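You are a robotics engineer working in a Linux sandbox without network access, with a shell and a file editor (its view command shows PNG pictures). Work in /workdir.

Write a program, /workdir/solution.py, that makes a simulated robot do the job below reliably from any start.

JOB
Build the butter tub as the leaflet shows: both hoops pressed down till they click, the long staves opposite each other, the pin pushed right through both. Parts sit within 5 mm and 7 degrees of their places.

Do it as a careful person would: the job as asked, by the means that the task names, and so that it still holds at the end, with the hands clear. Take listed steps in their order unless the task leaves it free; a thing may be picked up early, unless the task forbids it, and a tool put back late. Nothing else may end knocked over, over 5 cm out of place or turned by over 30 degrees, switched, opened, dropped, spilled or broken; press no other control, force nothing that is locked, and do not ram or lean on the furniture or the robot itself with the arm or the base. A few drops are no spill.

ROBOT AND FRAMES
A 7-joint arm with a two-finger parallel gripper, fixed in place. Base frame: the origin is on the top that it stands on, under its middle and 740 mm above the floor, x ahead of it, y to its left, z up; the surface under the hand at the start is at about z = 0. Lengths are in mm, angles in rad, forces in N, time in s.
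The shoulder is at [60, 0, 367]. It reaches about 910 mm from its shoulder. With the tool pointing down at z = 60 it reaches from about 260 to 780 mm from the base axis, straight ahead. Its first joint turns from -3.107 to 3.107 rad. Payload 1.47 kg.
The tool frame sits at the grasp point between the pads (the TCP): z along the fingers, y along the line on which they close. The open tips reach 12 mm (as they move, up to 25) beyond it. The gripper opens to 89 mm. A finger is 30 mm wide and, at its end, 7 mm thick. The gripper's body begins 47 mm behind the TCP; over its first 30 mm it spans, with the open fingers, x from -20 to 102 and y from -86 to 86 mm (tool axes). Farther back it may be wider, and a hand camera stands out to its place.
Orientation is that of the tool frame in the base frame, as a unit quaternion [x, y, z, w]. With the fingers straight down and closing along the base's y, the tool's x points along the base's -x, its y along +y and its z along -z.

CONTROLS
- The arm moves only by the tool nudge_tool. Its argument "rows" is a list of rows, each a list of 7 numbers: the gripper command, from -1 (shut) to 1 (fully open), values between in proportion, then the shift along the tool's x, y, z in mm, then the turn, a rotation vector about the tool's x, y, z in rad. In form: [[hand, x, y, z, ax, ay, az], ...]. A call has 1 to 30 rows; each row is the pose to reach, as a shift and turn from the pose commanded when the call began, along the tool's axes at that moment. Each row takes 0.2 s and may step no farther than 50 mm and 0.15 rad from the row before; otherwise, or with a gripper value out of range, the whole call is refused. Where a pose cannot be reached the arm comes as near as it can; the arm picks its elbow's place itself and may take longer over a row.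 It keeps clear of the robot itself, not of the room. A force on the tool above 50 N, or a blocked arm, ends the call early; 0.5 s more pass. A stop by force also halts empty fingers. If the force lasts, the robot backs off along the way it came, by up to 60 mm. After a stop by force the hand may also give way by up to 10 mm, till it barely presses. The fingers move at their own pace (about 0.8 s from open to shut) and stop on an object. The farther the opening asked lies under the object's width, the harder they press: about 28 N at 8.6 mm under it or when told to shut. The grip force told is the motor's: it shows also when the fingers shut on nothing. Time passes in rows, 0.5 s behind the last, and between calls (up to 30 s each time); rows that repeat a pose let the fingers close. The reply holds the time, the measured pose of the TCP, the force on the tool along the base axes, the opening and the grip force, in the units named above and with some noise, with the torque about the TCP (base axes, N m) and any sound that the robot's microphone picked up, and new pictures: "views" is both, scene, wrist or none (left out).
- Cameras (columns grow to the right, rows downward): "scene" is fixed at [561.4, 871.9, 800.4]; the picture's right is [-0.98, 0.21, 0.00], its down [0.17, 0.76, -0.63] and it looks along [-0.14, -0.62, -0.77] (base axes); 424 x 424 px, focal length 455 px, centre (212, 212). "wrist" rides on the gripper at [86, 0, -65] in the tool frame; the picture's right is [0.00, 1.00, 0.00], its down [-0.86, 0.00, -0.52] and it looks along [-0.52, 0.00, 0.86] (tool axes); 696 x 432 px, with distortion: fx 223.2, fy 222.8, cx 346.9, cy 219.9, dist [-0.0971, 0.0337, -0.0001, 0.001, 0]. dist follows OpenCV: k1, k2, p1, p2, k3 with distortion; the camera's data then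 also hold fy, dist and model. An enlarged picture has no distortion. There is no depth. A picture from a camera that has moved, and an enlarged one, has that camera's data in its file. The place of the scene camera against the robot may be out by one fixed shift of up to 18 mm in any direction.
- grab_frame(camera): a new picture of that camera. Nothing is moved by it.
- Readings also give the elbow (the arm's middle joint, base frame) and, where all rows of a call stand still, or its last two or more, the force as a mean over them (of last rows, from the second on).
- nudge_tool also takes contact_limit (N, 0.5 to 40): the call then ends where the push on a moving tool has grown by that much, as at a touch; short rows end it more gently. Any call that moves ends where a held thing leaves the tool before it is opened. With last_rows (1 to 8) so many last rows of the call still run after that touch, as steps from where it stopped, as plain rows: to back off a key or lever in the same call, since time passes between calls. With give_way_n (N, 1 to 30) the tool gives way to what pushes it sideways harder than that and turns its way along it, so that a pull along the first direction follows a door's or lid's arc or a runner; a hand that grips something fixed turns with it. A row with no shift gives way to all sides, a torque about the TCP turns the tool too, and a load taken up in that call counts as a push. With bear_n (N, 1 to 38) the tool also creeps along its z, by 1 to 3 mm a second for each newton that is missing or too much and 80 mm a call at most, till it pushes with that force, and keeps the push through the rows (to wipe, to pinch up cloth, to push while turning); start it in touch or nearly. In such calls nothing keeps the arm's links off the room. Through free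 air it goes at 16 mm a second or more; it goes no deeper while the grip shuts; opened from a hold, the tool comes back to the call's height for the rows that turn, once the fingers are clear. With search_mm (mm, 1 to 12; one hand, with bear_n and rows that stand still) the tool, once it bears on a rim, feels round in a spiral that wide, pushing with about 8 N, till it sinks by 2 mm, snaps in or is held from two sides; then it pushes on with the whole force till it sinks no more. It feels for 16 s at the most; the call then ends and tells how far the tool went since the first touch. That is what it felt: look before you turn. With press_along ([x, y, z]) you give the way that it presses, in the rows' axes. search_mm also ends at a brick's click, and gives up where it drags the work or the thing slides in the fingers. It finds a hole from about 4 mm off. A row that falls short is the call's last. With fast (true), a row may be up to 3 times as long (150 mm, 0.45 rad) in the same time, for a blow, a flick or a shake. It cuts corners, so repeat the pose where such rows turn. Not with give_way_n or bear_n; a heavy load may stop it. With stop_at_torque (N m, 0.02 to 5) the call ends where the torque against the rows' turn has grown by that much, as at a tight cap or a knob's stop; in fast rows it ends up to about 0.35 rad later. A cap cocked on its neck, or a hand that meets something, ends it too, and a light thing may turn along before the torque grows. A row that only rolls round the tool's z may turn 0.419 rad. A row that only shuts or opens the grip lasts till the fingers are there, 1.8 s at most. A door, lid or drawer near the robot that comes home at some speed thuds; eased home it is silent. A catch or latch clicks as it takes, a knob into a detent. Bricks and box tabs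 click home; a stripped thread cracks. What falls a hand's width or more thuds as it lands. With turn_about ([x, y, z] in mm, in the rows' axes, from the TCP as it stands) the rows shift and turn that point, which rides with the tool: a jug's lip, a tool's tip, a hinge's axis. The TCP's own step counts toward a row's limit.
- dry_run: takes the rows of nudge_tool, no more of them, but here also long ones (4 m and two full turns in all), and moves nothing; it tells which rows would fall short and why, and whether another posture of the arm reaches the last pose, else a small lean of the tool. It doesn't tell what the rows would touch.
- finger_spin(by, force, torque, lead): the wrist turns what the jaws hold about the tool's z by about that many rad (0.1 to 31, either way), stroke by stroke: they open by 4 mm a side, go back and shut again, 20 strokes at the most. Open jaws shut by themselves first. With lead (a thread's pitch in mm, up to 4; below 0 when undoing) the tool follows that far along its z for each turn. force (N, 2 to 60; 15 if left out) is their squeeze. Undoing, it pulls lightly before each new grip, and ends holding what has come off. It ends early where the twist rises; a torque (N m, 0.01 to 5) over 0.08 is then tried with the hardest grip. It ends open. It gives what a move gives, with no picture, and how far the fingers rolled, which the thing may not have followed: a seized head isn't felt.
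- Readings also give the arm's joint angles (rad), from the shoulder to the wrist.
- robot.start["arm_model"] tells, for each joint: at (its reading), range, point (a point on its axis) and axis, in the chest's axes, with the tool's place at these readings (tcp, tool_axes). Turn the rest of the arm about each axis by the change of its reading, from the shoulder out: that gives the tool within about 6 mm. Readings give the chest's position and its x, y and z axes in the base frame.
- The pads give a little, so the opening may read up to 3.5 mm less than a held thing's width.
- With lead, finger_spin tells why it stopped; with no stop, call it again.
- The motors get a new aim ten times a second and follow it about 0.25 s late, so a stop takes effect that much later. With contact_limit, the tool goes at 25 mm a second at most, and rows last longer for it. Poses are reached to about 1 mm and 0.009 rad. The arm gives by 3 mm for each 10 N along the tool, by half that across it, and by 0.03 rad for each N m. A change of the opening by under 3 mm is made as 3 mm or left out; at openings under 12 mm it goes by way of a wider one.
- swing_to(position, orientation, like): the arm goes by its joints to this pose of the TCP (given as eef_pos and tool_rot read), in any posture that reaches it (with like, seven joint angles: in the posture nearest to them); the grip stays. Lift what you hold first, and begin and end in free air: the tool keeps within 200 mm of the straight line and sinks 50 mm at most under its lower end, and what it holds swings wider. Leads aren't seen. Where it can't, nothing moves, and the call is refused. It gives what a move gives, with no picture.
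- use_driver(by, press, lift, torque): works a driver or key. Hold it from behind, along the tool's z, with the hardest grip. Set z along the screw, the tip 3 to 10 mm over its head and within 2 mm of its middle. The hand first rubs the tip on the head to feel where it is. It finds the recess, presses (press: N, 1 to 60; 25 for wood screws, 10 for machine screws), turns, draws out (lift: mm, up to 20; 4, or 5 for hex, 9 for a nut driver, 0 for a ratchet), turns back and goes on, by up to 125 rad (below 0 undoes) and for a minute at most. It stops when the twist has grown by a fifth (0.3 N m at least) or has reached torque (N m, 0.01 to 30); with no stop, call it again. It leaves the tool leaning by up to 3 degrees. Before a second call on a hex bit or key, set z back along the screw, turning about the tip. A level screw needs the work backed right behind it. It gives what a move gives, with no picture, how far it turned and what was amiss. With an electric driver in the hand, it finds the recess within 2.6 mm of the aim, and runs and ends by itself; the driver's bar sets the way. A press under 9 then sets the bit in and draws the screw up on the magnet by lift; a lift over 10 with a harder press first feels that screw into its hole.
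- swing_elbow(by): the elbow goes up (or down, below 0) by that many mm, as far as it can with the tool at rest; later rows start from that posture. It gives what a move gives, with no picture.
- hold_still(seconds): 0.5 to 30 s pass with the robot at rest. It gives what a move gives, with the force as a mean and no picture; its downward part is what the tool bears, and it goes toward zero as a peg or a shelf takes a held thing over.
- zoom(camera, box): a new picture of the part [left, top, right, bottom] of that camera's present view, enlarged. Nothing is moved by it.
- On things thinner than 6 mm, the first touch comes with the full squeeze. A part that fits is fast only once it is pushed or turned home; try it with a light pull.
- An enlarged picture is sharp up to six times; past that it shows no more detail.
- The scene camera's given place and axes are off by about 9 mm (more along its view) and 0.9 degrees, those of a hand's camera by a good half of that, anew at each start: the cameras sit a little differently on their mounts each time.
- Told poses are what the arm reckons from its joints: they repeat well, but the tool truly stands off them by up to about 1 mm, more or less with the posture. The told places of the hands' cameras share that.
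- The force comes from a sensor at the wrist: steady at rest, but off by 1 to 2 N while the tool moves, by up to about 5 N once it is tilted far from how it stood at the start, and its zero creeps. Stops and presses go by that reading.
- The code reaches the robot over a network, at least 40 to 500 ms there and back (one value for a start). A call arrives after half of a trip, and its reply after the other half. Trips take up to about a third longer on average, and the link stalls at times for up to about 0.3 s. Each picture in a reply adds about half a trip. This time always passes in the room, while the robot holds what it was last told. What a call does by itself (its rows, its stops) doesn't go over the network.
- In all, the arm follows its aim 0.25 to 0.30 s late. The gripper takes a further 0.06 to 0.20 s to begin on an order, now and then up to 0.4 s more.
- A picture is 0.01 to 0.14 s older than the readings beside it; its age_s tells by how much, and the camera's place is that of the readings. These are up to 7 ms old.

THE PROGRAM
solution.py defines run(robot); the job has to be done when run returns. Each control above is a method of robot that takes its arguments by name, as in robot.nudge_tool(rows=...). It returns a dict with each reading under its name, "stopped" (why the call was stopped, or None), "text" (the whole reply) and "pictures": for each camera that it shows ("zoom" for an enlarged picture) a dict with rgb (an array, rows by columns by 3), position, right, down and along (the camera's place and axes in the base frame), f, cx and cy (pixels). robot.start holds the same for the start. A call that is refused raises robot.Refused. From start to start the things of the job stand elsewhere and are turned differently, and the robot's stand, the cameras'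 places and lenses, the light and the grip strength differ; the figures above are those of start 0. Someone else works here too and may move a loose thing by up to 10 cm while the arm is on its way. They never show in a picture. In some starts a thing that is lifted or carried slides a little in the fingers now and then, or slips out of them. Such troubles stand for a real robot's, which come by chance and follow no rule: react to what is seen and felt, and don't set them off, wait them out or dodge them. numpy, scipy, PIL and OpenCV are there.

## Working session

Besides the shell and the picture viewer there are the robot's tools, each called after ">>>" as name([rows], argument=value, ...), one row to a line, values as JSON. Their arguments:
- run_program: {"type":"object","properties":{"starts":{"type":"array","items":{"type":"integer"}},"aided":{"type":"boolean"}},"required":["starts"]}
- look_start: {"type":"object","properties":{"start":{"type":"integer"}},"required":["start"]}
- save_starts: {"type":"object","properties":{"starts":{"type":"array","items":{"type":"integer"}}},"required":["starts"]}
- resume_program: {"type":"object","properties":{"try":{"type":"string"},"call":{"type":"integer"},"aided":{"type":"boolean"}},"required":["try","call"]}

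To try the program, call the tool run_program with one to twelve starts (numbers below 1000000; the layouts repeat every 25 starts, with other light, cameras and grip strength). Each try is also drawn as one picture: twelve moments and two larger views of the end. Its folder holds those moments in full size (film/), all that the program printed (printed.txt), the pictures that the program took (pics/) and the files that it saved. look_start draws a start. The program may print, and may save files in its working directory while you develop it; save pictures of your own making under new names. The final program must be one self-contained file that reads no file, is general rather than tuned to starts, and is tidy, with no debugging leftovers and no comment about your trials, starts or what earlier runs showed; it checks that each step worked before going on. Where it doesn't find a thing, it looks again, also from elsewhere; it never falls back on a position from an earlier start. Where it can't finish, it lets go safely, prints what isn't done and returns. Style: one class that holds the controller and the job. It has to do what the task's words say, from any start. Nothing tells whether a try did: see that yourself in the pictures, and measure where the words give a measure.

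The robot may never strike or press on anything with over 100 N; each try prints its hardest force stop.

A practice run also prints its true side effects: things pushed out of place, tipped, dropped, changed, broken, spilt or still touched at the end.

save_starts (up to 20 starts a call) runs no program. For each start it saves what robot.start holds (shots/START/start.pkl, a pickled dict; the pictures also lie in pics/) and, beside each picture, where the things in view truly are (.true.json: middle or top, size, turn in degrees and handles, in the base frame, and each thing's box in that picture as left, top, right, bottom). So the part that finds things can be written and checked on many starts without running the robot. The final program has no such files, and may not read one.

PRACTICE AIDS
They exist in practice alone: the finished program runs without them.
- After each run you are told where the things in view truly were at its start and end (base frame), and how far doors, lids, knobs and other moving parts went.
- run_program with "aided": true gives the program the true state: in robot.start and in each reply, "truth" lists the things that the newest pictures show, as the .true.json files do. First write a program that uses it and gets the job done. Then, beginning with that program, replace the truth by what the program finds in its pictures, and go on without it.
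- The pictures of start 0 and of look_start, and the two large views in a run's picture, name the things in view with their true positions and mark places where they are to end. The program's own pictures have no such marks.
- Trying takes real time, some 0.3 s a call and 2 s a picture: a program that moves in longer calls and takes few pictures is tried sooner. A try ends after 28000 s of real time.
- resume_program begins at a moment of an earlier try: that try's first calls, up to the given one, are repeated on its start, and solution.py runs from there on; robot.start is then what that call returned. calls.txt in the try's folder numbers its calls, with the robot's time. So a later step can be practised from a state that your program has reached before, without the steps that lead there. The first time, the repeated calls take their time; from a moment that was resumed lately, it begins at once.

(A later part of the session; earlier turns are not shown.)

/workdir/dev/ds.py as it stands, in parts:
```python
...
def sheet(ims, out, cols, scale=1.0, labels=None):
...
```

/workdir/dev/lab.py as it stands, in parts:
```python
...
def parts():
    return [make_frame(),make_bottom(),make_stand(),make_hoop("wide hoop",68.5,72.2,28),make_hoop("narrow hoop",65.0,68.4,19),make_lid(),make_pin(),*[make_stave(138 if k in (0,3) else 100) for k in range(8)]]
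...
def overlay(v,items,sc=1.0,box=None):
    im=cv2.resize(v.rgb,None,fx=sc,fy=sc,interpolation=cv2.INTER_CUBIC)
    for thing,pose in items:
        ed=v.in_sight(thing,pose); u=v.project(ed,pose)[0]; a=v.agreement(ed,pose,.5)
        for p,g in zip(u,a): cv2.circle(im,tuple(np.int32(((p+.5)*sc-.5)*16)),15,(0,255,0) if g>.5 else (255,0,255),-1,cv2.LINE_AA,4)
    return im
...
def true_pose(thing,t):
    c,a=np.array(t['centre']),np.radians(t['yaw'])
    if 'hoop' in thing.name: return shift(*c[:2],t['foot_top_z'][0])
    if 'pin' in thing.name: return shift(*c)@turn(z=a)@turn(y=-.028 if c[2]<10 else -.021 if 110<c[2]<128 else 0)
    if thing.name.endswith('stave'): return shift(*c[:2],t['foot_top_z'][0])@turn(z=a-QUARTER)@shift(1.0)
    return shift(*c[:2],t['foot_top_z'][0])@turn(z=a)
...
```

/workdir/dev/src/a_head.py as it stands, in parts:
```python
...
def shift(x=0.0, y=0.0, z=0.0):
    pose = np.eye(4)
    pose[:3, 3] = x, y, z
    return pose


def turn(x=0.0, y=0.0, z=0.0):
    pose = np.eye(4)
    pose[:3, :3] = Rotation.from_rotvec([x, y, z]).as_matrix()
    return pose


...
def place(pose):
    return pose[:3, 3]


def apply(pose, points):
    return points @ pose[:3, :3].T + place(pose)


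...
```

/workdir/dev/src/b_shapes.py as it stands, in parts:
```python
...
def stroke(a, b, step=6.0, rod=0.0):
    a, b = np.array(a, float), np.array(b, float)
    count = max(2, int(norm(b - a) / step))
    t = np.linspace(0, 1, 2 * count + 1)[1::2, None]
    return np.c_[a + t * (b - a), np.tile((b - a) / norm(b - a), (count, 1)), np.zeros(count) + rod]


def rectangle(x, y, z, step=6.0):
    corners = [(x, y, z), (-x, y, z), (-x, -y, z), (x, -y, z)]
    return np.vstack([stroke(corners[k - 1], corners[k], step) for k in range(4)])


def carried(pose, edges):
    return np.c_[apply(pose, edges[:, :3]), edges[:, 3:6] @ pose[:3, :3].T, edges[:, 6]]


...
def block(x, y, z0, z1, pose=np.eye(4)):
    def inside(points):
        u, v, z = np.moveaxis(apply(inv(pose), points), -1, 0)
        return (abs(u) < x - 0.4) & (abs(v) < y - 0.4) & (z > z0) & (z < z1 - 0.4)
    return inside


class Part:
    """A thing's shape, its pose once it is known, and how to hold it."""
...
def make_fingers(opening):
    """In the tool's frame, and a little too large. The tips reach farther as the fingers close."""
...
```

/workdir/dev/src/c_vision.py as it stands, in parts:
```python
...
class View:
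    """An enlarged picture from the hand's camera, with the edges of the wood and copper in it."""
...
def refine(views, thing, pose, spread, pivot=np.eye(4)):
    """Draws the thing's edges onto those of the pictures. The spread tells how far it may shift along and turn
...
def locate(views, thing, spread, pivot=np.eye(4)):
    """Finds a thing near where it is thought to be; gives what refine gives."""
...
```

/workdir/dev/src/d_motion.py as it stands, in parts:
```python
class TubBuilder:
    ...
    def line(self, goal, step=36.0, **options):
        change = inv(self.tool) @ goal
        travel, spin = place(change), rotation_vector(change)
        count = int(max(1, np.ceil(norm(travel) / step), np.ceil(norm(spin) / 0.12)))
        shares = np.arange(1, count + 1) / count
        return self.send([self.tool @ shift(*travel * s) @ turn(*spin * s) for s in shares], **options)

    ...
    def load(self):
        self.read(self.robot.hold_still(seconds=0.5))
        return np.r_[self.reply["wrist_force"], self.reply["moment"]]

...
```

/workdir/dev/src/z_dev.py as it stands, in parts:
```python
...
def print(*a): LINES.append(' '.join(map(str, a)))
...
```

```bash
cd /workdir; cat dev/ds.py dev/shapefit.py dev/sum.sh; grep -v 'stand share\|track\|tub \[' runs/047_start53/log.txt | cut -c1-170 | head -120
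```

```text
import pickle, cv2, numpy as np
def load(r): return pickle.load(open(f'/workdir/runs/{r}/log.pkl','rb'))
def sheet(ims, out, cols, scale=1.0, labels=None):
    ims=[cv2.resize(np.ascontiguousarray(i[:,:,::-1]) if i.ndim==3 else cv2.cvtColor(i,cv2.COLOR_GRAY2BGR),None,fx=scale,fy=scale,interpolation=cv2.INTER_AREA if scale<1 else cv2.INTER_CUBIC) for i in ims]
    h=max(i.shape[0] for i in ims); w=max(i.shape[1] for i in ims); rows=(len(ims)+cols-1)//cols
    S=np.zeros((rows*h,cols*w,3),np.uint8)
    for k,i in enumerate(ims):
        if labels: cv2.putText(i,str(labels[k]),(3,12),0,0.45,(0,255,255),1)
        S[k//cols*h:k//cols*h+i.shape[0],k%cols*w:k%cols*w+i.shape[1]]=i
    cv2.imwrite(out,S)
from lab import *
def shapefit(make,x0,items,iters=4,prior=1.0):
    """items: (view, original part, arg, pose, spread, pivot)"""
    x=np.array(x0,float); poses=[it[3] for it in items]
    for it in range(iters):
        H=np.eye(len(x))/prior**2; g=-(x-x0)/prior**2; allr=[]
        for k,(v,q,arg,_,spread,piv) in enumerate(items):
            th=make(x,arg); th.members=(q,); spread=np.array(spread,float)
            poses[k],s=refine([v],th,poses[k],spread,piv)
            if s<.45: continue
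            th.edges=np.c_[th.edges,np.arange(len(th.edges))][:,:8]
            idx=th.edges[:,7].astype(int); E=th.edges[:,:7].copy(); th.edges=E
            vis=v.in_sight(th,poses[k]); ed,px,n=v.matches(vis,poses[k],3)
            lut={tuple(r):i for i,r in enumerate(E)}; ix=[lut[tuple(r)] for r in ed]
            f=lambda E,pose:((v.project(E[ix],pose)[0]-px)*n).sum(1)
            r=f(E,poses[k]); w=1/(1+(r/.8)**2); allr+=list(abs(r))
            A=[]
            for j in range(len(x)):
                for eps in (1e-4,-1e-4):
                    y=x.copy(); y[j]+=eps; E2=make(y,arg).edges
                    if len(E2)==len(E): A.append((f(E2,poses[k])-r)/eps); break
                else: A.append(r*0)
            A=np.array(A).T; B=np.array([(f(E,poses[k]@piv@stepped(1e-3*spread*e)@inv(piv))-r)/1e-3 for e in np.eye(6)]).T
            W=w[:,None]; S=inv(B.T@(W*B)+np.eye(6)); AB=A.T@(W*B)
            H+=A.T@(W*A)-AB@S@AB.T; g+=-A.T@(w*r)+AB@S@(B.T@(w*r))
        x=x+np.linalg.solve(H,g); print(x,'med',np.median(allr).round(2),len(allr))
    print('sd',np.sqrt(np.diag(inv(H)))); return x
def gather(names,runs,kinds,every=1):
    items=[]
    for r in runs:
        d=load(r); P=parts(); n=0
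        for e in d['log']:
            if e['kind'] not in kinds or e['name'] not in names: continue
            n+=1
            if n%every: continue
            v=view_of(e,MOUNTS[r],P); q=P[e['index']]
            if e['kind']=='held': sp,piv=(2,.5,2,.01,.02,.01),inv(e['held'])
            else:
                sp,piv=(2,2,0,0,0,.03*q.turns),np.eye(4); t=mine(q,e['truth'])
                if t is None: continue
                q.pose=true_pose(q,t)
                if 'hoop' in q.name: sp=(2,2,0,0,0,0)
            pose,s=locate([v],q,sp,piv); del v.distance
            v.agreement=lambda ed,p,t,v=v: np.isfinite(v.tree.query(v.key(*v.project(ed,p)[:2]),distance_upper_bound=2.5)[0])*1.0
            items.append((v,q,getattr(q,'height',0),pose,sp,piv))
            if q.name=='stave stand' and 'long stave' in names:
                items.pop()
                for k,st in enumerate(P[7:]): items.append((v,st,st.height,pose@SLOTS[k]@shift(1,0,8),(2,2,0,0,0,.03),np.eye(4)))
    return items
#!/bin/bash
for d in runs/$1_start*; do echo "== $d"; grep -E '^  wrist|EVENT|proud|Refused|first|short |drag|^the|FAIL|DONE|out of|thud|left the' $d/log.txt | grep -v '^\[{' | grep -v ' held [a-z]* [a-z]* \[' | grep -v -e '->' | sed -E 's/^  wrist (-?[01]).*/w\1/; s/\{.name.*tilt.: ([0-9]+).*/tilt \1/; s/stave proud ([-0-9.]+).*/s\1/' | cut -c1-170 | tr '\n' '|' | sed 's/  */ /g'; echo; done
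  [0 t5] frame merit 0.54
  wrist 0 [-0.4 -0.3  0.   2.3  0.   1.1  1.6]
  [8 t34] mount [ 0.1 -2.4  2.2] [1.8 4.6 1. ]
  [8 t34] guess stave stand 0.42
  [8 t34] choose 1.73 0
  [9 t42] search stave stand 0.33
  [10 t42] confirm stave stand [np.float64(0.68), np.float64(0.29)]
  [10 t42] guess wide hoop 0.67
  [10 t42] choose 10.52 0
  [11 t51] search wide hoop 0.75
  [12 t51] confirm wide hoop [np.float64(0.75)]
  [12 t51] other hoop 0.32
  [12 t51] choose 0.47 0
  [15 t70] hold wide hoop d [0.2 0.6 0.1] [ 0.2 -0.1 -0.1] 0.8 0.8 0.81 err [-0.   0.4  0.4] tilt 0/0
  [16 t75] hold wide hoop d [ 0.1  0.1 -0.3] [ 0.1 -0.2 -0. ] 0.84 0.84 0.84 err [0.3 1.1 1. ] tilt 0/1
  [17 t78] hoop proud 0.01
  [18 t80] inspect wide hoop d [0.2 0.2 0.7] [ 0.2 -0.1  0. ] 0.86 err [-0.   0.8  1.1] tilt 0/0
  [18 t80] guess locking pin 0.66
  [18 t80] choose 1.75 0
  [19 t93] search locking pin 0.66
  [20 t93] confirm locking pin [np.float64(0.69), np.float64(0.45), np.float64(0.72), np.float64(0.69)]
  [20 t93] spot [300.  40.] 1.92 0.0 341.03
  [20 t93] choose 23.85 -1
  wrist -1 [ 0.2  0.5 -1.4  1.8 -2.6 -1.3 -2.1]
the fingers met something on the way to the locking pin
  [22 t122] choose 5.08 -1
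  [23 t125] search locking pin 0.66
  [24 t125] confirm locking pin [np.float64(0.71), np.float64(0.48), np.float64(0.67), np.float64(0.7)]
  [24 t125] spot [300.  40.] 1.92 0.0 341.03
  [24 t125] choose 11.85 -1
  [27 t141] hold locking pin d [ 0.2 -0.2  0. ] [-0.  -0.   0.2] 0.74 0.74 0.75 err [-1.1 -0.2  0.1] tilt 0/0
  [28 t147] hold locking pin d [0.  0.1 0. ] [ 0. -0.  0.] 0.79 0.79 0.77 err [-0.8  0.   0.2] tilt 0/0
  [29 t154] inspect locking pin d [-0.1 -0.4  0. ] [ 0.   0.  -0.1] 0.8 err [-1.2 -0.8  0.4] tilt 0/0
  [29 t159] press 75.7 [ 0.1  0.2 -0.1 -0.   0.  -0. ]
  [29 t161] press 74.5 [ 0.1  0.3 -0.1 -0.   0.  -0. ]
  [29 t163] press 73.0 [-0.1  0.2  0.5 -0.   0.  -0. ]
  [29 t165] press 72.6 [-0.4  0.4  5.4 -0.1  0.  -0. ]
  [29 t167] press 72.5 [-0.1  0.3  9.2 -0.1 -0.   0. ]
  [29 t169] press 72.0 [-0.2  0.1 14.3 -0.1  0.  -0. ]
  [29 t171] press 71.9 [-0.1 -0.1 18.  -0.1  0.  -0. ]
   !! heard: snap [283.4 -98.4  71.4] [ 0.7  0.9 -1.3  2.7 -1.6 -0.9 -0.1] 0.0
  [29 t172] press 71.4 [-0.2 -0.4 21.8 -0.1  0.   0. ]
  [29 t175] choose 11.87 -1
  [32 t186] hold locking pin d [-1.3 -0.3  2.8] [ 0.7 -2.8  0. ] 0.8 0.68 0.8 err [-2.1 -0.2  3.5] tilt 3/0 BAD
EVENT slide locking pin
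  [33 t191] hold locking pin d [1.  0.  0.1] [ 0.  -0.1 -0. ] 0.74 0.74 0.79 err [ 0.  -0.4  3.1] tilt 2/1 BAD
  [33 t197] choose 56.48 -1
  [36 t218] hold long stave d [-0.1 -0.5  0.4] [-0.1 -0.   0.1] 0.53 0.53 0.54 err [-0.5 -0.5  0.4] tilt 0/0
  [37 t230] hold long stave d [-0.3  0.4  0.2] [0.1 0.2 0. ] 0.75 0.75 0.76 err [-0.7 -0.3  0.5] tilt 0/0
  [39 t236] hold long stave d [0.2 0.3 0.2] [ 0.  -0.   0.1] 0.72 0.72 0.73 err [-0.7 -0.7  0.6] tilt 0/0
  [39 t243] stave proud 0.85 [-0.1, 0.2, 0.8]
  [40 t246] inspect long stave d [-1.   0.2 -0. ] [ 0.   0.1 -0. ] 0.78 err [-0.1 -0.3 -0. ] tilt 0/0
  [40 t246] choose -42.0 -1
  [43 t270] hold long stave d [ 0.3 -0.2  0.3] [-0.1 -0.2  0.1] 0.66 0.66 0.66 err [-0.5 -0.5  0.4] tilt 0/0
  [44 t276] hold long stave d [0.1 0.4 0. ] [ 0.1 -0.1  0.1] 0.66 0.66 0.66 err [-0.1 -0.5  0.7] tilt 0/0
  [46 t282] hold long stave d [-0.1 -0.1  0. ] [-0.1  0.1  0. ] 0.67 0.67 0.68 err [-0.4 -0.2  0.3] tilt 0/0
  [46 t289] stave proud 0.5 [-0.3, -0.2, 0.8]
  [47 t292] inspect long stave d [-0.4 -0.3  0.5] [-0.1 -0.2 -0.2] 0.7 err [-0.  -0.7  0.5] tilt 0/0
  [47 t292] choose -38.63 -1
  [50 t308] hold short stave d [-0.  -0.1  0.2] [-0.  -0.1  0.1] 0.76 0.76 0.77 err [ 0.  -0.5  0.5] tilt 0/0
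  [51 t316] hold short stave d [-0.1  0.6  0.3] [0.2 0.1 0.1] 0.66 0.66 0.67 err [-0.3 -0.5  0.3] tilt 0/0
  [53 t322] hold short stave d [-0.1 -0.1  0. ] [-0.1  0.1  0.1] 0.7 0.7 0.7 err [-0.5  0.2  0.3] tilt 0/0
  [53 t329] stave proud 0.63 [-0.5, -0.2, 0.8]
  [54 t331] inspect short stave d [-0.2  1.  -0.1] [ 0.3 -0.1 -0.1] 0.75 err [ 0.3 -0.  -0.1] tilt 0/0
  [54 t331] choose -36.09 -1
  [57 t352] hold short stave d [-0.7 -0.1  0.4] [-0.   0.4  0.2] 0.71 0.71 0.72 err [ 0.4 -0.4 -0. ] tilt 0/1
  [58 t362] hold short stave d [-0.4  0.1  0.1] [-0.   0.2  0.1] 0.81 0.81 0.82 err [-0.5 -1.1  0.6] tilt 0/0
  [60 t368] hold short stave d [0.1 0.2 0.1] [ 0.  -0.   0.1] 0.77 0.77 0.77 err [-1.  -0.1  0.5] tilt 0/0
  [60 t376] stave proud 0.51 [-0.2, -0.1, 0.8]
  [61 t378] inspect short stave d [-0.3  0.7 -0.4] [0.5 0.  0. ] 0.74 err [-0.4  0.3 -0.4] tilt 1/0
  [61 t378] choose -31.86 -1
  [64 t399] hold short stave d [-0.4 -0.4  0.4] [-0.1  0.1  0.3] 0.73 0.73 0.74 err [ 0.3 -0.4  0.4] tilt 0/0
  [65 t405] hold short stave d [0.2 0.2 0. ] [-0.  -0.1  0.1] 0.53 0.53 0.53 err [-0.4 -0.2  0.9] tilt 0/0
  [67 t412] hold short stave d [-0.   0.2  0.1] [ 0.1 -0.   0.1] 0.7 0.7 0.7 err [-0.  -0.3  0.6] tilt 0/1
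  [67 t420] stave proud 0.63 [-0.8, 0.1, 0.9]
  [68 t422] inspect short stave d [-0.2  0.3  2.7] [-0.6 -0.3  0.1] 0.64 err [-0.3  0.2  2.7] tilt 1/0
  [68 t422] choose -29.96 -1
  [71 t437] hold short stave d [0.2 0.2 0.4] [ 0.1  0.2 -0.2] 0.57 0.57 0.58 err [0.6 0.4 1. ] tilt 0/0
  [72 t441] hold short stave d [0.2 0.1 0.1] [ 0.1 -0.  -0.1] 0.58 0.58 0.58 err [0.3 0.5 0.5] tilt 0/0
  [74 t447] hold short stave d [-0.3  0.1  0.1] [ 0.1  0.2 -0.1] 0.61 0.61 0.62 err [0.2 0.1 0.5] tilt 0/0
  [74 t453] stave proud 0.74 [-0.6, 0.5, 1.1]
  [75 t456] inspect short stave d [-0.6 -0.9 -0.1] [-0.1  0.1  0.2] 0.71 err [-0.3  0.3 -0.1] tilt 0/0
  [75 t456] choose 14.7 -1
  [78 t470] hold short stave d [ 0.1 -0.1  0.4] [-0.   0.5 -0.2] 0.58 0.58 0.6 err [0.3 0.7 0.9] tilt 0/1
  [79 t474] hold short stave d [-0.6  0.3  0.1] [ 0.1  0.4 -0. ] 0.79 0.79 0.8 err [0.5 0.1 1. ] tilt 0/0
  [81 t480] hold short stave d [0.1 0.1 0.1] [ 0.  -0.1  0.1] 0.8 0.8 0.8 err [0.3 1.5 0.5] tilt 0/0
  [81 t485] stave proud 0.51 [-0.2, -0.4, 1.6]
  [82 t488] inspect short stave d [ 0.1 -1.   1.6] [ 0.3  0.  -0.5] 0.79 err [-0.1 -1.6  1.6] tilt 0/0
  [82 t488] choose -17.84 -1
  [85 t502] hold short stave d [0.1 0.1 0.3] [ 0.1  0.3 -0.3] 0.58 0.58 0.59 err [0.4 0.4 0.7] tilt 0/0
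  [86 t506] hold short stave d [ 0.  -0.   0.1] [ 0.  -0.  -0.1] 0.63 0.63 0.64 err [0.8 0.5 0.1] tilt 0/0
  [88 t512] hold short stave d [0.  0.1 0. ] [ 0.1 -0.  -0. ] 0.73 0.73 0.73 err [0.7 1.3 0.5] tilt 0/0
  [88 t519] stave proud 0.38 [-0.2, 0.2, 0.8]
  [89 t522] inspect short stave d [ 0.1 -0.3  0.2] [ 0.2  0.1 -0.5] 0.74 err [1.  0.4 0.2] tilt 0/0
  [89 t522] guess narrow hoop 0.73
  [89 t522] choose 5.28 -1
  [90 t532] search narrow hoop 0.73
  [91 t532] confirm narrow hoop [np.float64(0.8)]
  [91 t532] other hoop 0.37
  [91 t532] choose 12.47 0
  wrist 0 [-0.9 -0.3  0.1  2.3  0.   1.1  1.5]
  [94 t568] hold narrow hoop d [0.6 0.4 0.5] [-0.2  0.1 -0.1] 0.81 0.81 0.82 err [-0.3  0.1  1. ] tilt 0/0
  [95 t574] hold narrow hoop d [ 0.3 -0.1 -0.4] [-0.  -0.4  0. ] 0.82 0.82 0.83 err [-0.1 -0.   0.9] tilt 0/1
  [96 t580] hoop proud 12.16
the narrow hoop caught on the way down
FAILED holding
TRUTH [{'name': 'long stave', 'centre': [326.0, -57.0, 85.0], 'size': [51.0, 15.0, 138.0], 'yaw': 134.0, 'tilt': 0, 'foot_top_z': [16.0, 154.0]}, {'name': 'short stave', 
```

```bash
cd /workdir; ls shots | head -40; python - <<'E'
import json,glob
for s in range(25):
    f=glob.glob(f'shots/{s}/pics/*scene.true.json')
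    if not f: continue
    d=json.load(open(f[0]))
    if s==0: print(json.dumps(d)[:1500])
E
```

```text
0
1
10
11
12
13
14
15
16
17
18
19
2
20
21
22
23
24
3
4
5
6
7
8
9
{"time_s": 0.0, "things": [{"name": "long stave", "centre": [648.0, 208.0, 77.0], "size": [51.0, 15.0, 138.0], "yaw": -136.0, "tilt": 0, "foot_top_z": [8.0, 146.0], "box": [94, 163, 123, 220]}, {"name": "short stave", "centre": [585.0, 272.0, 58.0], "size": [51.0, 15.0, 100.0], "yaw": -136.0, "tilt": 0, "foot_top_z": [8.0, 108.0], "box": [131, 194, 155, 239]}, {"name": "short stave", "centre": [535.0, 224.0, 58.0], "size": [51.0, 15.0, 100.0], "yaw": -136.0, "tilt": 0, "foot_top_z": [8.0, 108.0], "box": [153, 173, 174, 217]}, {"name": "short stave", "centre": [485.0, 175.0, 58.0], "size": [51.0, 15.0, 100.0], "yaw": -136.0, "tilt": 0, "foot_top_z": [8.0, 108.0], "box": [174, 154, 192, 197]}, {"name": "long stave", "centre": [498.0, 61.0, 77.0], "size": [51.0, 15.0, 138.0], "yaw": -136.0, "tilt": 0, "foot_top_z": [8.0, 146.0], "box": [159, 108, 179, 163]}, {"name": "short stave", "centre": [435.0, 126.0, 58.0], "size": [51.0, 15.0, 100.0], "yaw": -136.0, "tilt": 0, "foot_top_z": [8.0, 108.0], "box": [193, 136, 209, 178]}, {"name": "short stave", "centre": [598.0, 159.0, 58.0], "size": [51.0, 15.0, 100.0], "yaw": -136.0, "tilt": 0, "foot_top_z": [8.0, 108.0], "box": [120, 156, 143, 200]}, {"name": "short stave", "centre": [548.0, 110.0, 58.0], "size": [51.0, 15.0, 100.0], "yaw": -136.0, "tilt": 0, "foot_top_z": [8.0, 108.0], "box": [141, 138, 162, 181]}, {"name": "tub lid", "centre": [602.0, 479.0, 17.0], "size": [118.0, 132.0, 34.0], "yaw": 97.0, "tilt": 0, "foot_top_z": [0.0,
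```

```bash
cd /workdir; python - <<'E'
import json,glob,numpy as np
for s in range(25):
    f=glob.glob(f'shots/{s}/pics/*scene.true.json')
    d=json.load(open(f[0]))['things']
    if s==0: print(sorted(set(t['name'] for t in d)))
    b=[t for t in d if t['name']=='tub bottom']; 
    p=[t for t in d if 'pin' in t['name']]
    if not b: print(s,'nob'); continue
    b=b[0]; a=np.radians(b['yaw']); R=np.array([[np.cos(a),np.sin(a)],[-np.sin(a),np.cos(a)]])
    print(s,'tub r',round(np.hypot(b['centre'][0]-60,b['centre'][1])),[(t['name'],(R@(np.array(t['centre'][:2])-b['centre'][:2])).round().tolist(),t['centre'][2],(t['yaw']-b['yaw']+180)%360-180,t['size'],round(np.hypot(t['centre'][0]-60,t['centre'][1]))) for t in p])
E
```

```text
['locking pin', 'long stave', 'narrow hoop', 'short stave', 'stave stand', 'tub bottom', 'tub lid', 'wide hoop']
0 tub r 258 [('locking pin', [212.0, 136.0], 22.0, 20.0, [189.0, 18.0, 18.0], 314)]
1 tub r 311 [('locking pin', [267.0, 135.0], 22.0, 13.0, [189.0, 18.0, 18.0], 347)]
2 tub r 329 [('locking pin', [190.0, 204.0], 22.0, 9.0, [189.0, 18.0, 18.0], 435), ('pin rest', [187.0, 204.0], 12.0, 9.0, [120.0, 32.0, 24.0], 434)]
3 tub r 244 [('locking pin', [280.0, 115.0], 22.0, 0.0, [189.0, 18.0, 18.0], 393), ('pin rest', [277.0, 115.0], 12.0, 0.0, [120.0, 32.0, 24.0], 391)]
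4 tub r 225 [('locking pin', [315.0, 184.0], 7.0, -176.0, [189.0, 18.0, 18.0], 403)]
5 tub r 244 [('locking pin', [201.0, 133.0], 22.0, -5.0, [189.0, 18.0, 18.0], 378), ('pin rest', [197.0, 134.0], 12.0, -5.0, [120.0, 32.0, 24.0], 378)]
6 tub r 295 [('locking pin', [212.0, 124.0], 22.0, 13.0, [189.0, 18.0, 18.0], 353)]
7 tub r 244 [('locking pin', [204.0, 160.0], 22.0, 28.0, [189.0, 18.0, 18.0], 404)]
8 nob
9 tub r 270 [('locking pin', [289.0, 215.0], 7.0, -158.0, [189.0, 18.0, 18.0], 626), ('pin rest', [220.0, 120.0], 12.0, 0.0, [120.0, 32.0, 24.0], 511)]
10 tub r 221 [('locking pin', [187.0, 192.0], 22.0, 37.0, [189.0, 18.0, 18.0], 477), ('pin rest', [185.0, 190.0], 12.0, 37.0, [120.0, 32.0, 24.0], 474)]
11 tub r 319 []
12 tub r 244 [('locking pin', [234.0, 118.0], 22.0, 5.0, [189.0, 18.0, 18.0], 375)]
13 tub r 247 [('locking pin', [220.0, 87.0], 22.0, -9.0, [189.0, 18.0, 18.0], 310)]
14 tub r 266 [('locking pin', [122.0, 119.0], 22.0, -5.0, [189.0, 18.0, 18.0], 347), ('pin rest', [118.0, 120.0], 12.0, -5.0, [120.0, 32.0, 24.0], 348)]
15 tub r 311 [('locking pin', [260.0, 111.0], 22.0, 9.0, [189.0, 18.0, 18.0], 322)]
16 tub r 266 [('locking pin', [283.0, 218.0], 7.0, -176.0, [189.0, 18.0, 18.0], 469), ('pin rest', [219.0, 120.0], 12.0, 0.0, [120.0, 32.0, 24.0], 357)]
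17 tub r 295 [('locking pin', [321.0, 216.0], 7.0, -173.0, [189.0, 18.0, 18.0], 464), ('pin rest', [221.0, 120.0], 12.0, 0.0, [120.0, 32.0, 24.0], 349)]
18 tub r 244 [('locking pin', [234.0, 114.0], 22.0, -1.0, [189.0, 18.0, 18.0], 372), ('pin rest', [231.0, 114.0], 12.0, -1.0, [120.0, 32.0, 24.0], 370)]
19 tub r 270 [('locking pin', [262.0, 165.0], 7.0, -176.0, [189.0, 18.0, 18.0], 572)]
20 tub r 295 [('locking pin', [220.0, 100.0], 22.0, -20.0, [189.0, 18.0, 18.0], 329), ('pin rest', [217.0, 101.0], 12.0, -20.0, [120.0, 32.0, 24.0], 330)]
21 tub r 244 [('locking pin', [211.0, 153.0], 22.0, 20.0, [189.0, 18.0, 18.0], 400)]
22 nob
23 tub r 221 [('locking pin', [261.0, 65.0], 22.0, 21.0, [189.0, 18.0, 18.0], 430)]
24 nob
```

```bash
cd /workdir/dev; export OMP_NUM_THREADS=1 OPENBLAS_NUM_THREADS=1; python - <<'E'
from lab import *
d=load('047_start53'); L=d['log']
ims=[cv2.imdecode(L[k]['pic']['rgb'],1) for k in (20,25,26,27)]
print([i.shape for i in ims]); print([t for t in L[27]['truth'] if 'pin' in t['name']])
sheet(ims,'a.png',2,1.0)
E
```

```text
[(434, 696, 3), (434, 696, 3), (434, 696, 3), (434, 696, 3)]
[{'name': 'locking pin', 'centre': [165.0, -377.0, 82.0], 'size': [189.0, 18.0, 18.0], 'yaw': -135.0, 'tilt': 0, 'foot_top_z': [73.0, 91.0]}, {'name': 'pin rest', 'centre': [168.0, -376.0, 12.0], 'size': [120.0, 32.0, 24.0], 'yaw': -135.0, 'tilt': 0, 'foot_top_z': [0.0, 24.0]}]
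```

View /workdir/dev/a.png

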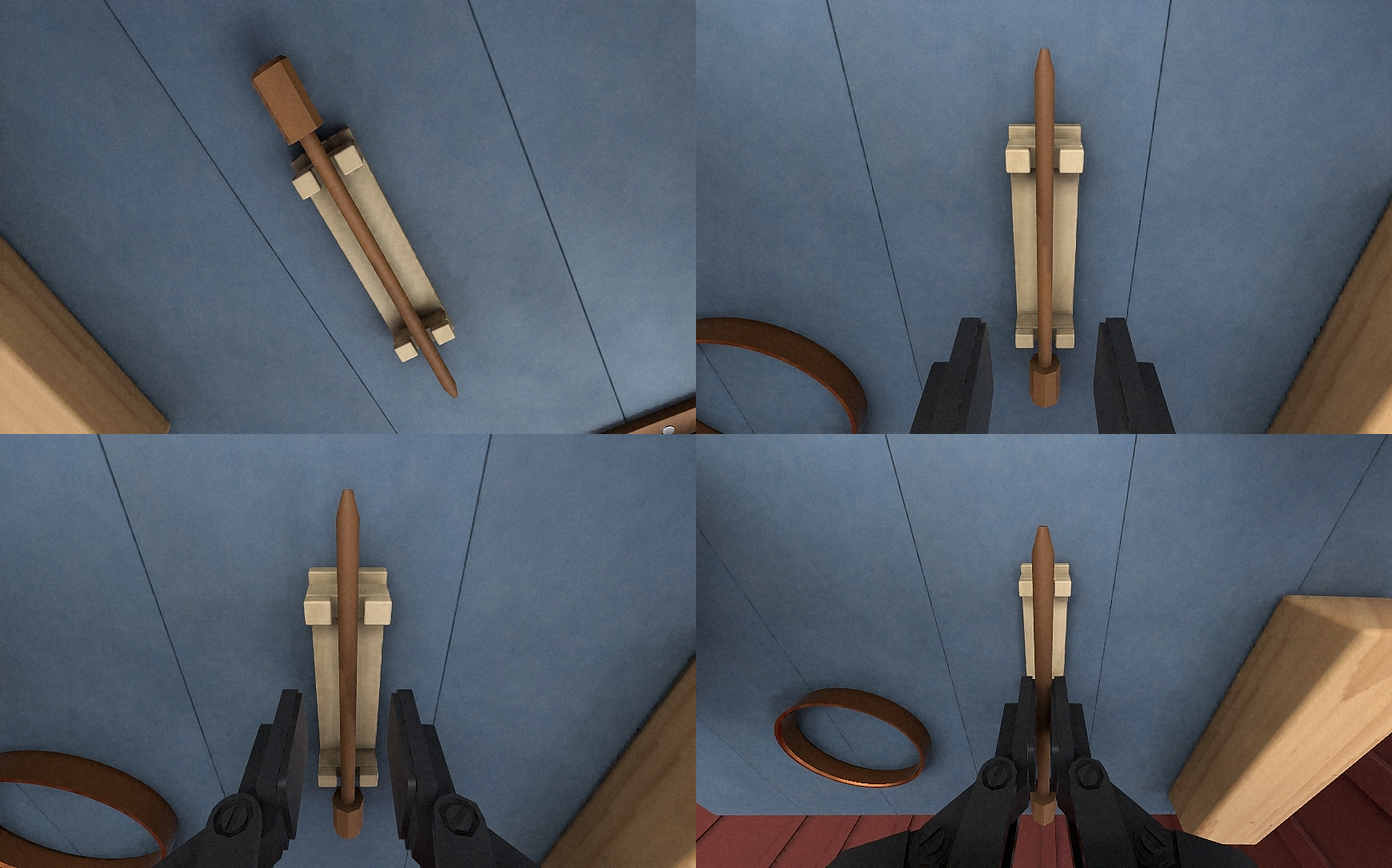

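```bash
cd /workdir/dev; export OMP_NUM_THREADS=1 OPENBLAS_NUM_THREADS=1; cat > lab2.py <<'E'
from lab import *
def parts2():
    P=parts(); return P
def view2(e,P=None):
    p=dict(e['pic']); p['rgb']=cv2.imdecode(p['rgb'],1)
    v=View(p,e['tool'],e['mount']); v.rgb=p['rgb']; v.obstacles=[(make_fingers(e['opening']),e['tool'])]
    if P:
        for q,pose in zip(P,e['poses']): q.pose=pose
        v.obstacles+=[(q,q.pose) for q in P if q.pose is not None]
    return v
E
python - <<'E'
from lab2 import *
from scipy.optimize import minimize
def make_rest(x):
    bh,sx,sw,sh,py,pw,ph,bl,bw=x
    edges=[rectangle(bl,bw,bh,4),rectangle(bl,bw,0,4)]; solids=[block(bl,bw,0,bh)]
    for s in (sx,-sx):
        solids.append(block(sw,bw,0,sh,shift(s)))
        edges+=[stroke((s+e,-(py-pw),sh),(s+e,py-pw,sh),2) for e in (sw,-sw)]
        for y in (py,-py):
            edges.append(carried(shift(s,y),rectangle(sw,pw,ph,2))); solids.append(block(sw,pw,0,ph,shift(s,y)))
    return Part('pin rest',edges,solids)
d=load('047_start53'); L=d['log']
t=[t for t in L[27]['truth'] if t['name']=='pin rest'][0]
V=[view2(L[k],parts()) for k in (20,24,25,26,27)]
x0=np.array([6,50,5,18,11,5,24,60,16.])
q=make_rest(x0); q.pose=true_pose(q,t)
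pose,s=locate(V,q,(2,2,0,0,0,.02)); print(s,place(pose)-place(q.pose))
for j in range(len(x0)):
    out=[]
    for dx in np.arange(-3,3.1,.5):
        x=x0.copy(); x[j]+=dx; q=make_rest(x); out.append(refine(V,q,pose,np.array([1,1,0,0,0,.01]))[1])
    print(j,x0[j],np.array(out))
q=make_rest(x0)
sheet([overlay(v,[(q,pose)],1) for v in V[1:]],'a.png',2,1.0)
E
```

```text
0.30793995168469485 [3.35 2.84 0.  ]
0 6.0 [0.34 0.33 0.33 0.32 0.32 0.31 0.31 0.29 0.28 0.28 0.28 0.27 0.26]
1 50.0 [0.3  0.3  0.29 0.29 0.3  0.31 0.31 0.31 0.31 0.31 0.3  0.3  0.28]
2 5.0 [0.3  0.3  0.3  0.3  0.31 0.31 0.31 0.3  0.3  0.3  0.3  0.29 0.28]
3 18.0 [0.3  0.3  0.3  0.3  0.31 0.31 0.31 0.31 0.31 0.31 0.31 0.31 0.31]
4 11.0 [0.34 0.36 0.35 0.35 0.33 0.31 0.31 0.3  0.28 0.28 0.27 0.26 0.25]
5 5.0 [0.31 0.32 0.31 0.31 0.31 0.32 0.31 0.3  0.3  0.31 0.31 0.3  0.28]
6 24.0 [0.34 0.33 0.33 0.33 0.32 0.31 0.31 0.3  0.3  0.3  0.3  0.29 0.29]
7 60.0 [0.31 0.32 0.31 0.31 0.31 0.3  0.31 0.3  0.29 0.28 0.28 0.28 0.27]
8 16.0 [0.23 0.24 0.29 0.32 0.33 0.3  0.31 0.29 0.26 0.23 0.21 0.21 0.21]
```

View /workdir/dev/a.png

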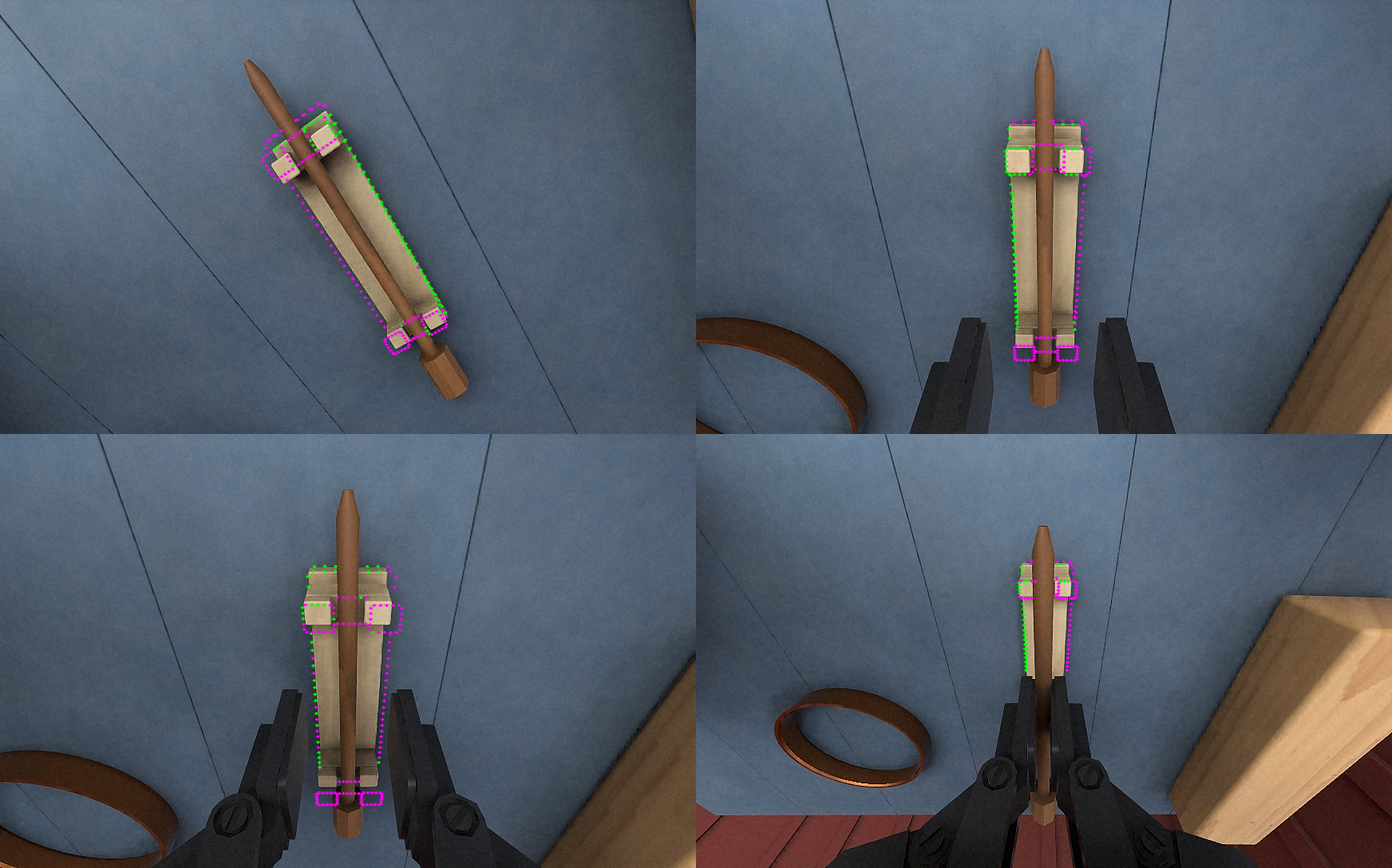

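```bash
cd /workdir/dev; export OMP_NUM_THREADS=1 OPENBLAS_NUM_THREADS=1; cat > t12.py <<'E'
from lab2 import *
def make_rest(x):
    bh,sx,sw,sh,py,pw,ph,bl,bw=x
    edges=[rectangle(bl,bw,bh,4),rectangle(bl,bw,0,4)]; solids=[block(bl,bw,0,bh)]
    for s in (sx,-sx):
        solids.append(block(sw,bw,0,sh,shift(s)))
        edges+=[stroke((s+e,-(py-pw),sh),(s+e,py-pw,sh),2) for e in (sw,-sw)]
        for y in (py,-py):
            edges.append(carried(shift(s,y),rectangle(sw,pw,ph,2))); solids.append(block(sw,pw,0,ph,shift(s,y)))
    return Part('pin rest',edges,solids)
d=load('047_start53'); L=d['log']
t=[t for t in L[27]['truth'] if t['name']=='pin rest'][0]
V=[view2(L[k],parts()) for k in (20,24,25,26,27)]
x0=np.array([5,45,4.5,18,10.5,4.5,24,60,14.5])
q=make_rest(x0); q.pose=true_pose(q,t); p0=q.pose
pose,s=locate(V,q,(1,1,0,0,0,.02)); print(s,place(pose)-place(q.pose))
for it in range(3):
  for j in range(len(x0)):
    out=[]; D=np.arange(-2,2.1,.5)/(1+it)
    for dx in D:
        x=x0.copy(); x[j]+=dx; q=make_rest(x); out.append(refine(V,q,pose,np.array([1,1,0,0,0,.01]))[1])
    x0[j]+=D[np.argmax(out)]
  q=make_rest(x0); pose,s=refine(V,q,pose,np.array([1,1,0,0,0,.01])); print(x0,s,place(inv(p0)@pose))
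sheet([overlay(v,[(q,pose)],1)[:,200:500] for v in V[1:]],'a.png',4,1.0)
E
python t12.py
```

```text
0.3281369150577026 [-0.    1.04  0.  ]
[ 3.5 44.   4.5 18.   8.5  5.  22.  59.5 15. ] 0.465048254484983 [-1.22 -0.71  0.  ]
[ 2.5  43.25  4.5  18.5   7.75  4.75 22.5  59.25 15.25] 0.5045901474562718 [-1.85 -0.8   0.  ]
[ 1.83 43.58  4.17 18.67  8.08  4.92 22.67 59.25 15.25] 0.5196731463057506 [-1.87 -0.73  0.  ]
```

View /workdir/dev/a.png

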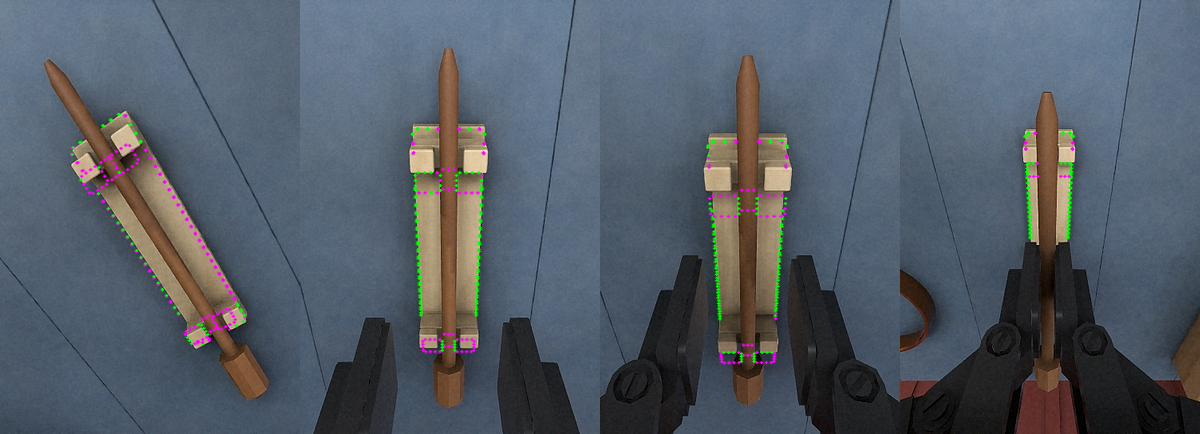

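```bash
cd /workdir/dev; export OMP_NUM_THREADS=1 OPENBLAS_NUM_THREADS=1; cat > t13.py <<'E'
from lab2 import *
d=load('047_start53'); L=d['log']
t=[t for t in L[27]['truth'] if t['name']=='pin rest'][0]
V=[view2(L[k],parts()) for k in (20,24,25,26,27)]
p0=shift(*t['centre'][:2])@turn(z=np.radians(t['yaw']))
ims=[]
for z in (24,8):
  for v in V[:4]:
    X,Y=np.meshgrid(np.arange(-70,70,.2),np.arange(-22,22,.2)); P=apply(inv(v.pose)@p0,np.dstack([X,Y,X*0+z]))
    u=P[...,:2]/P[...,2:]*v.f+v.centre
    im=cv2.remap(v.rgb,u.astype(np.float32),None,cv2.INTER_CUBIC)
    for g in range(-60,61,10): cv2.line(im,(int((g+70)*5),0),(int((g+70)*5),12),(255,255,0)); cv2.putText(im,str(g),(int((g+70)*5)-8,24),0,.35,(255,255,0))
    for g in range(-15,16,5): cv2.line(im,(0,int((g+22)*5)),(12,int((g+22)*5)),(255,255,0))
    ims.append(im)
sheet([ims[k] for k in (0,4,1,5,2,6,3,7)],'a.png',2,1.0)
E
python t13.py
```

```text
(no output)
```

View /workdir/dev/a.png

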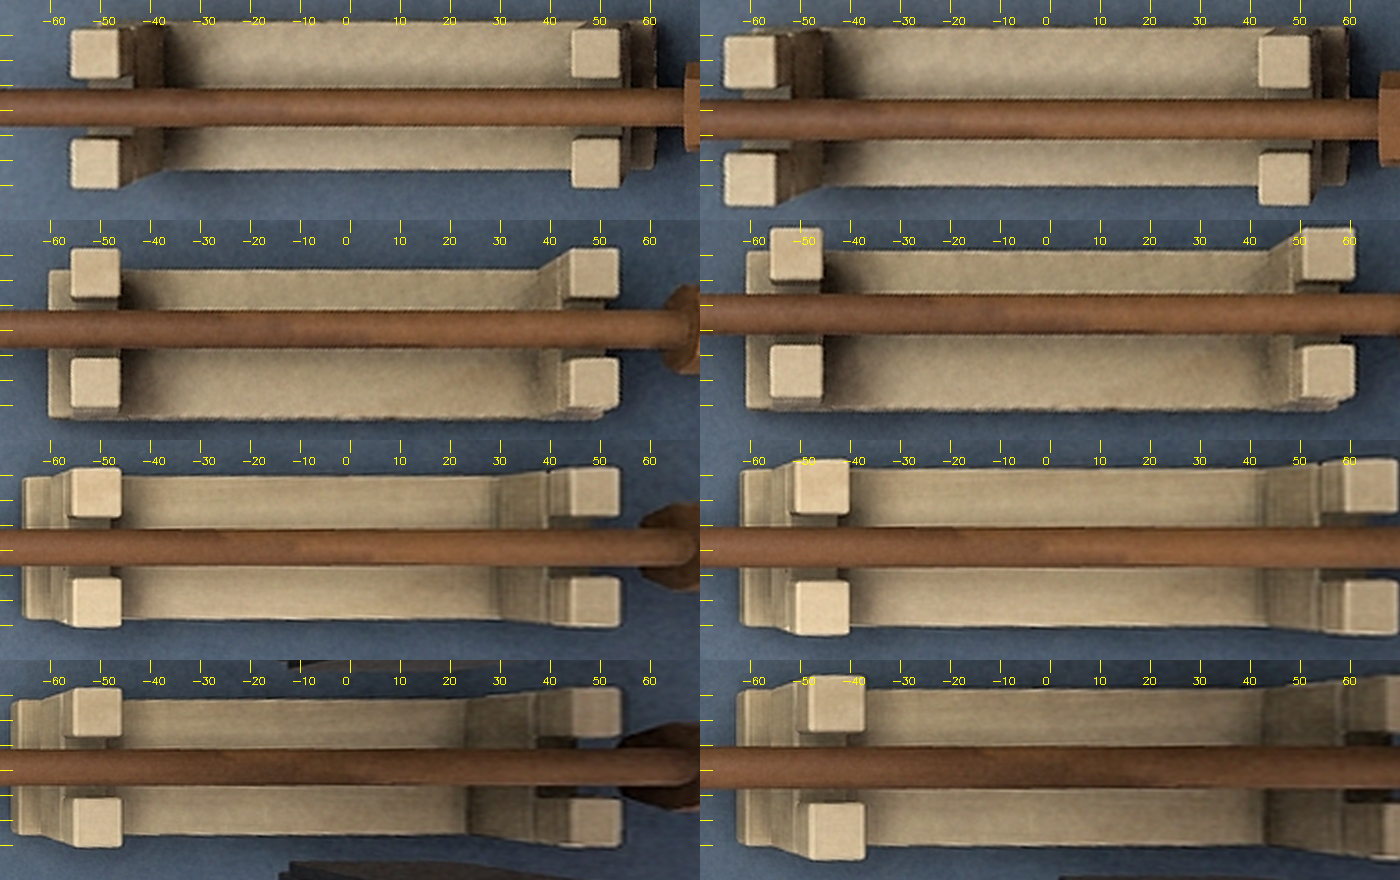

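```bash
cd /workdir/dev; export OMP_NUM_THREADS=1 OPENBLAS_NUM_THREADS=1; sed -i "s/if 'pin' in thing.name: return/if thing.name=='locking pin': return/" lab.py; sed -i 's/^x0=.*/x0=np.array([7,50,5,18,11,5,24,60,16.])/' t12.py; python t12.py
```

```text
0.7724842547473219 [0.25 1.05 0.  ]
[ 6. 50.  5. 19. 11.  5. 24. 59. 16.] 0.7964481219684554 [-0.97 -0.58  0.  ]
[ 6.   49.75  4.75 18.75 11.    4.75 24.25 59.5  16.  ] 0.8204182352688256 [-1.06 -0.58  0.  ]
[ 6.   49.75  4.75 18.75 11.    4.75 24.25 59.67 16.  ] 0.8204734109590509 [-1.05 -0.58  0.  ]
```

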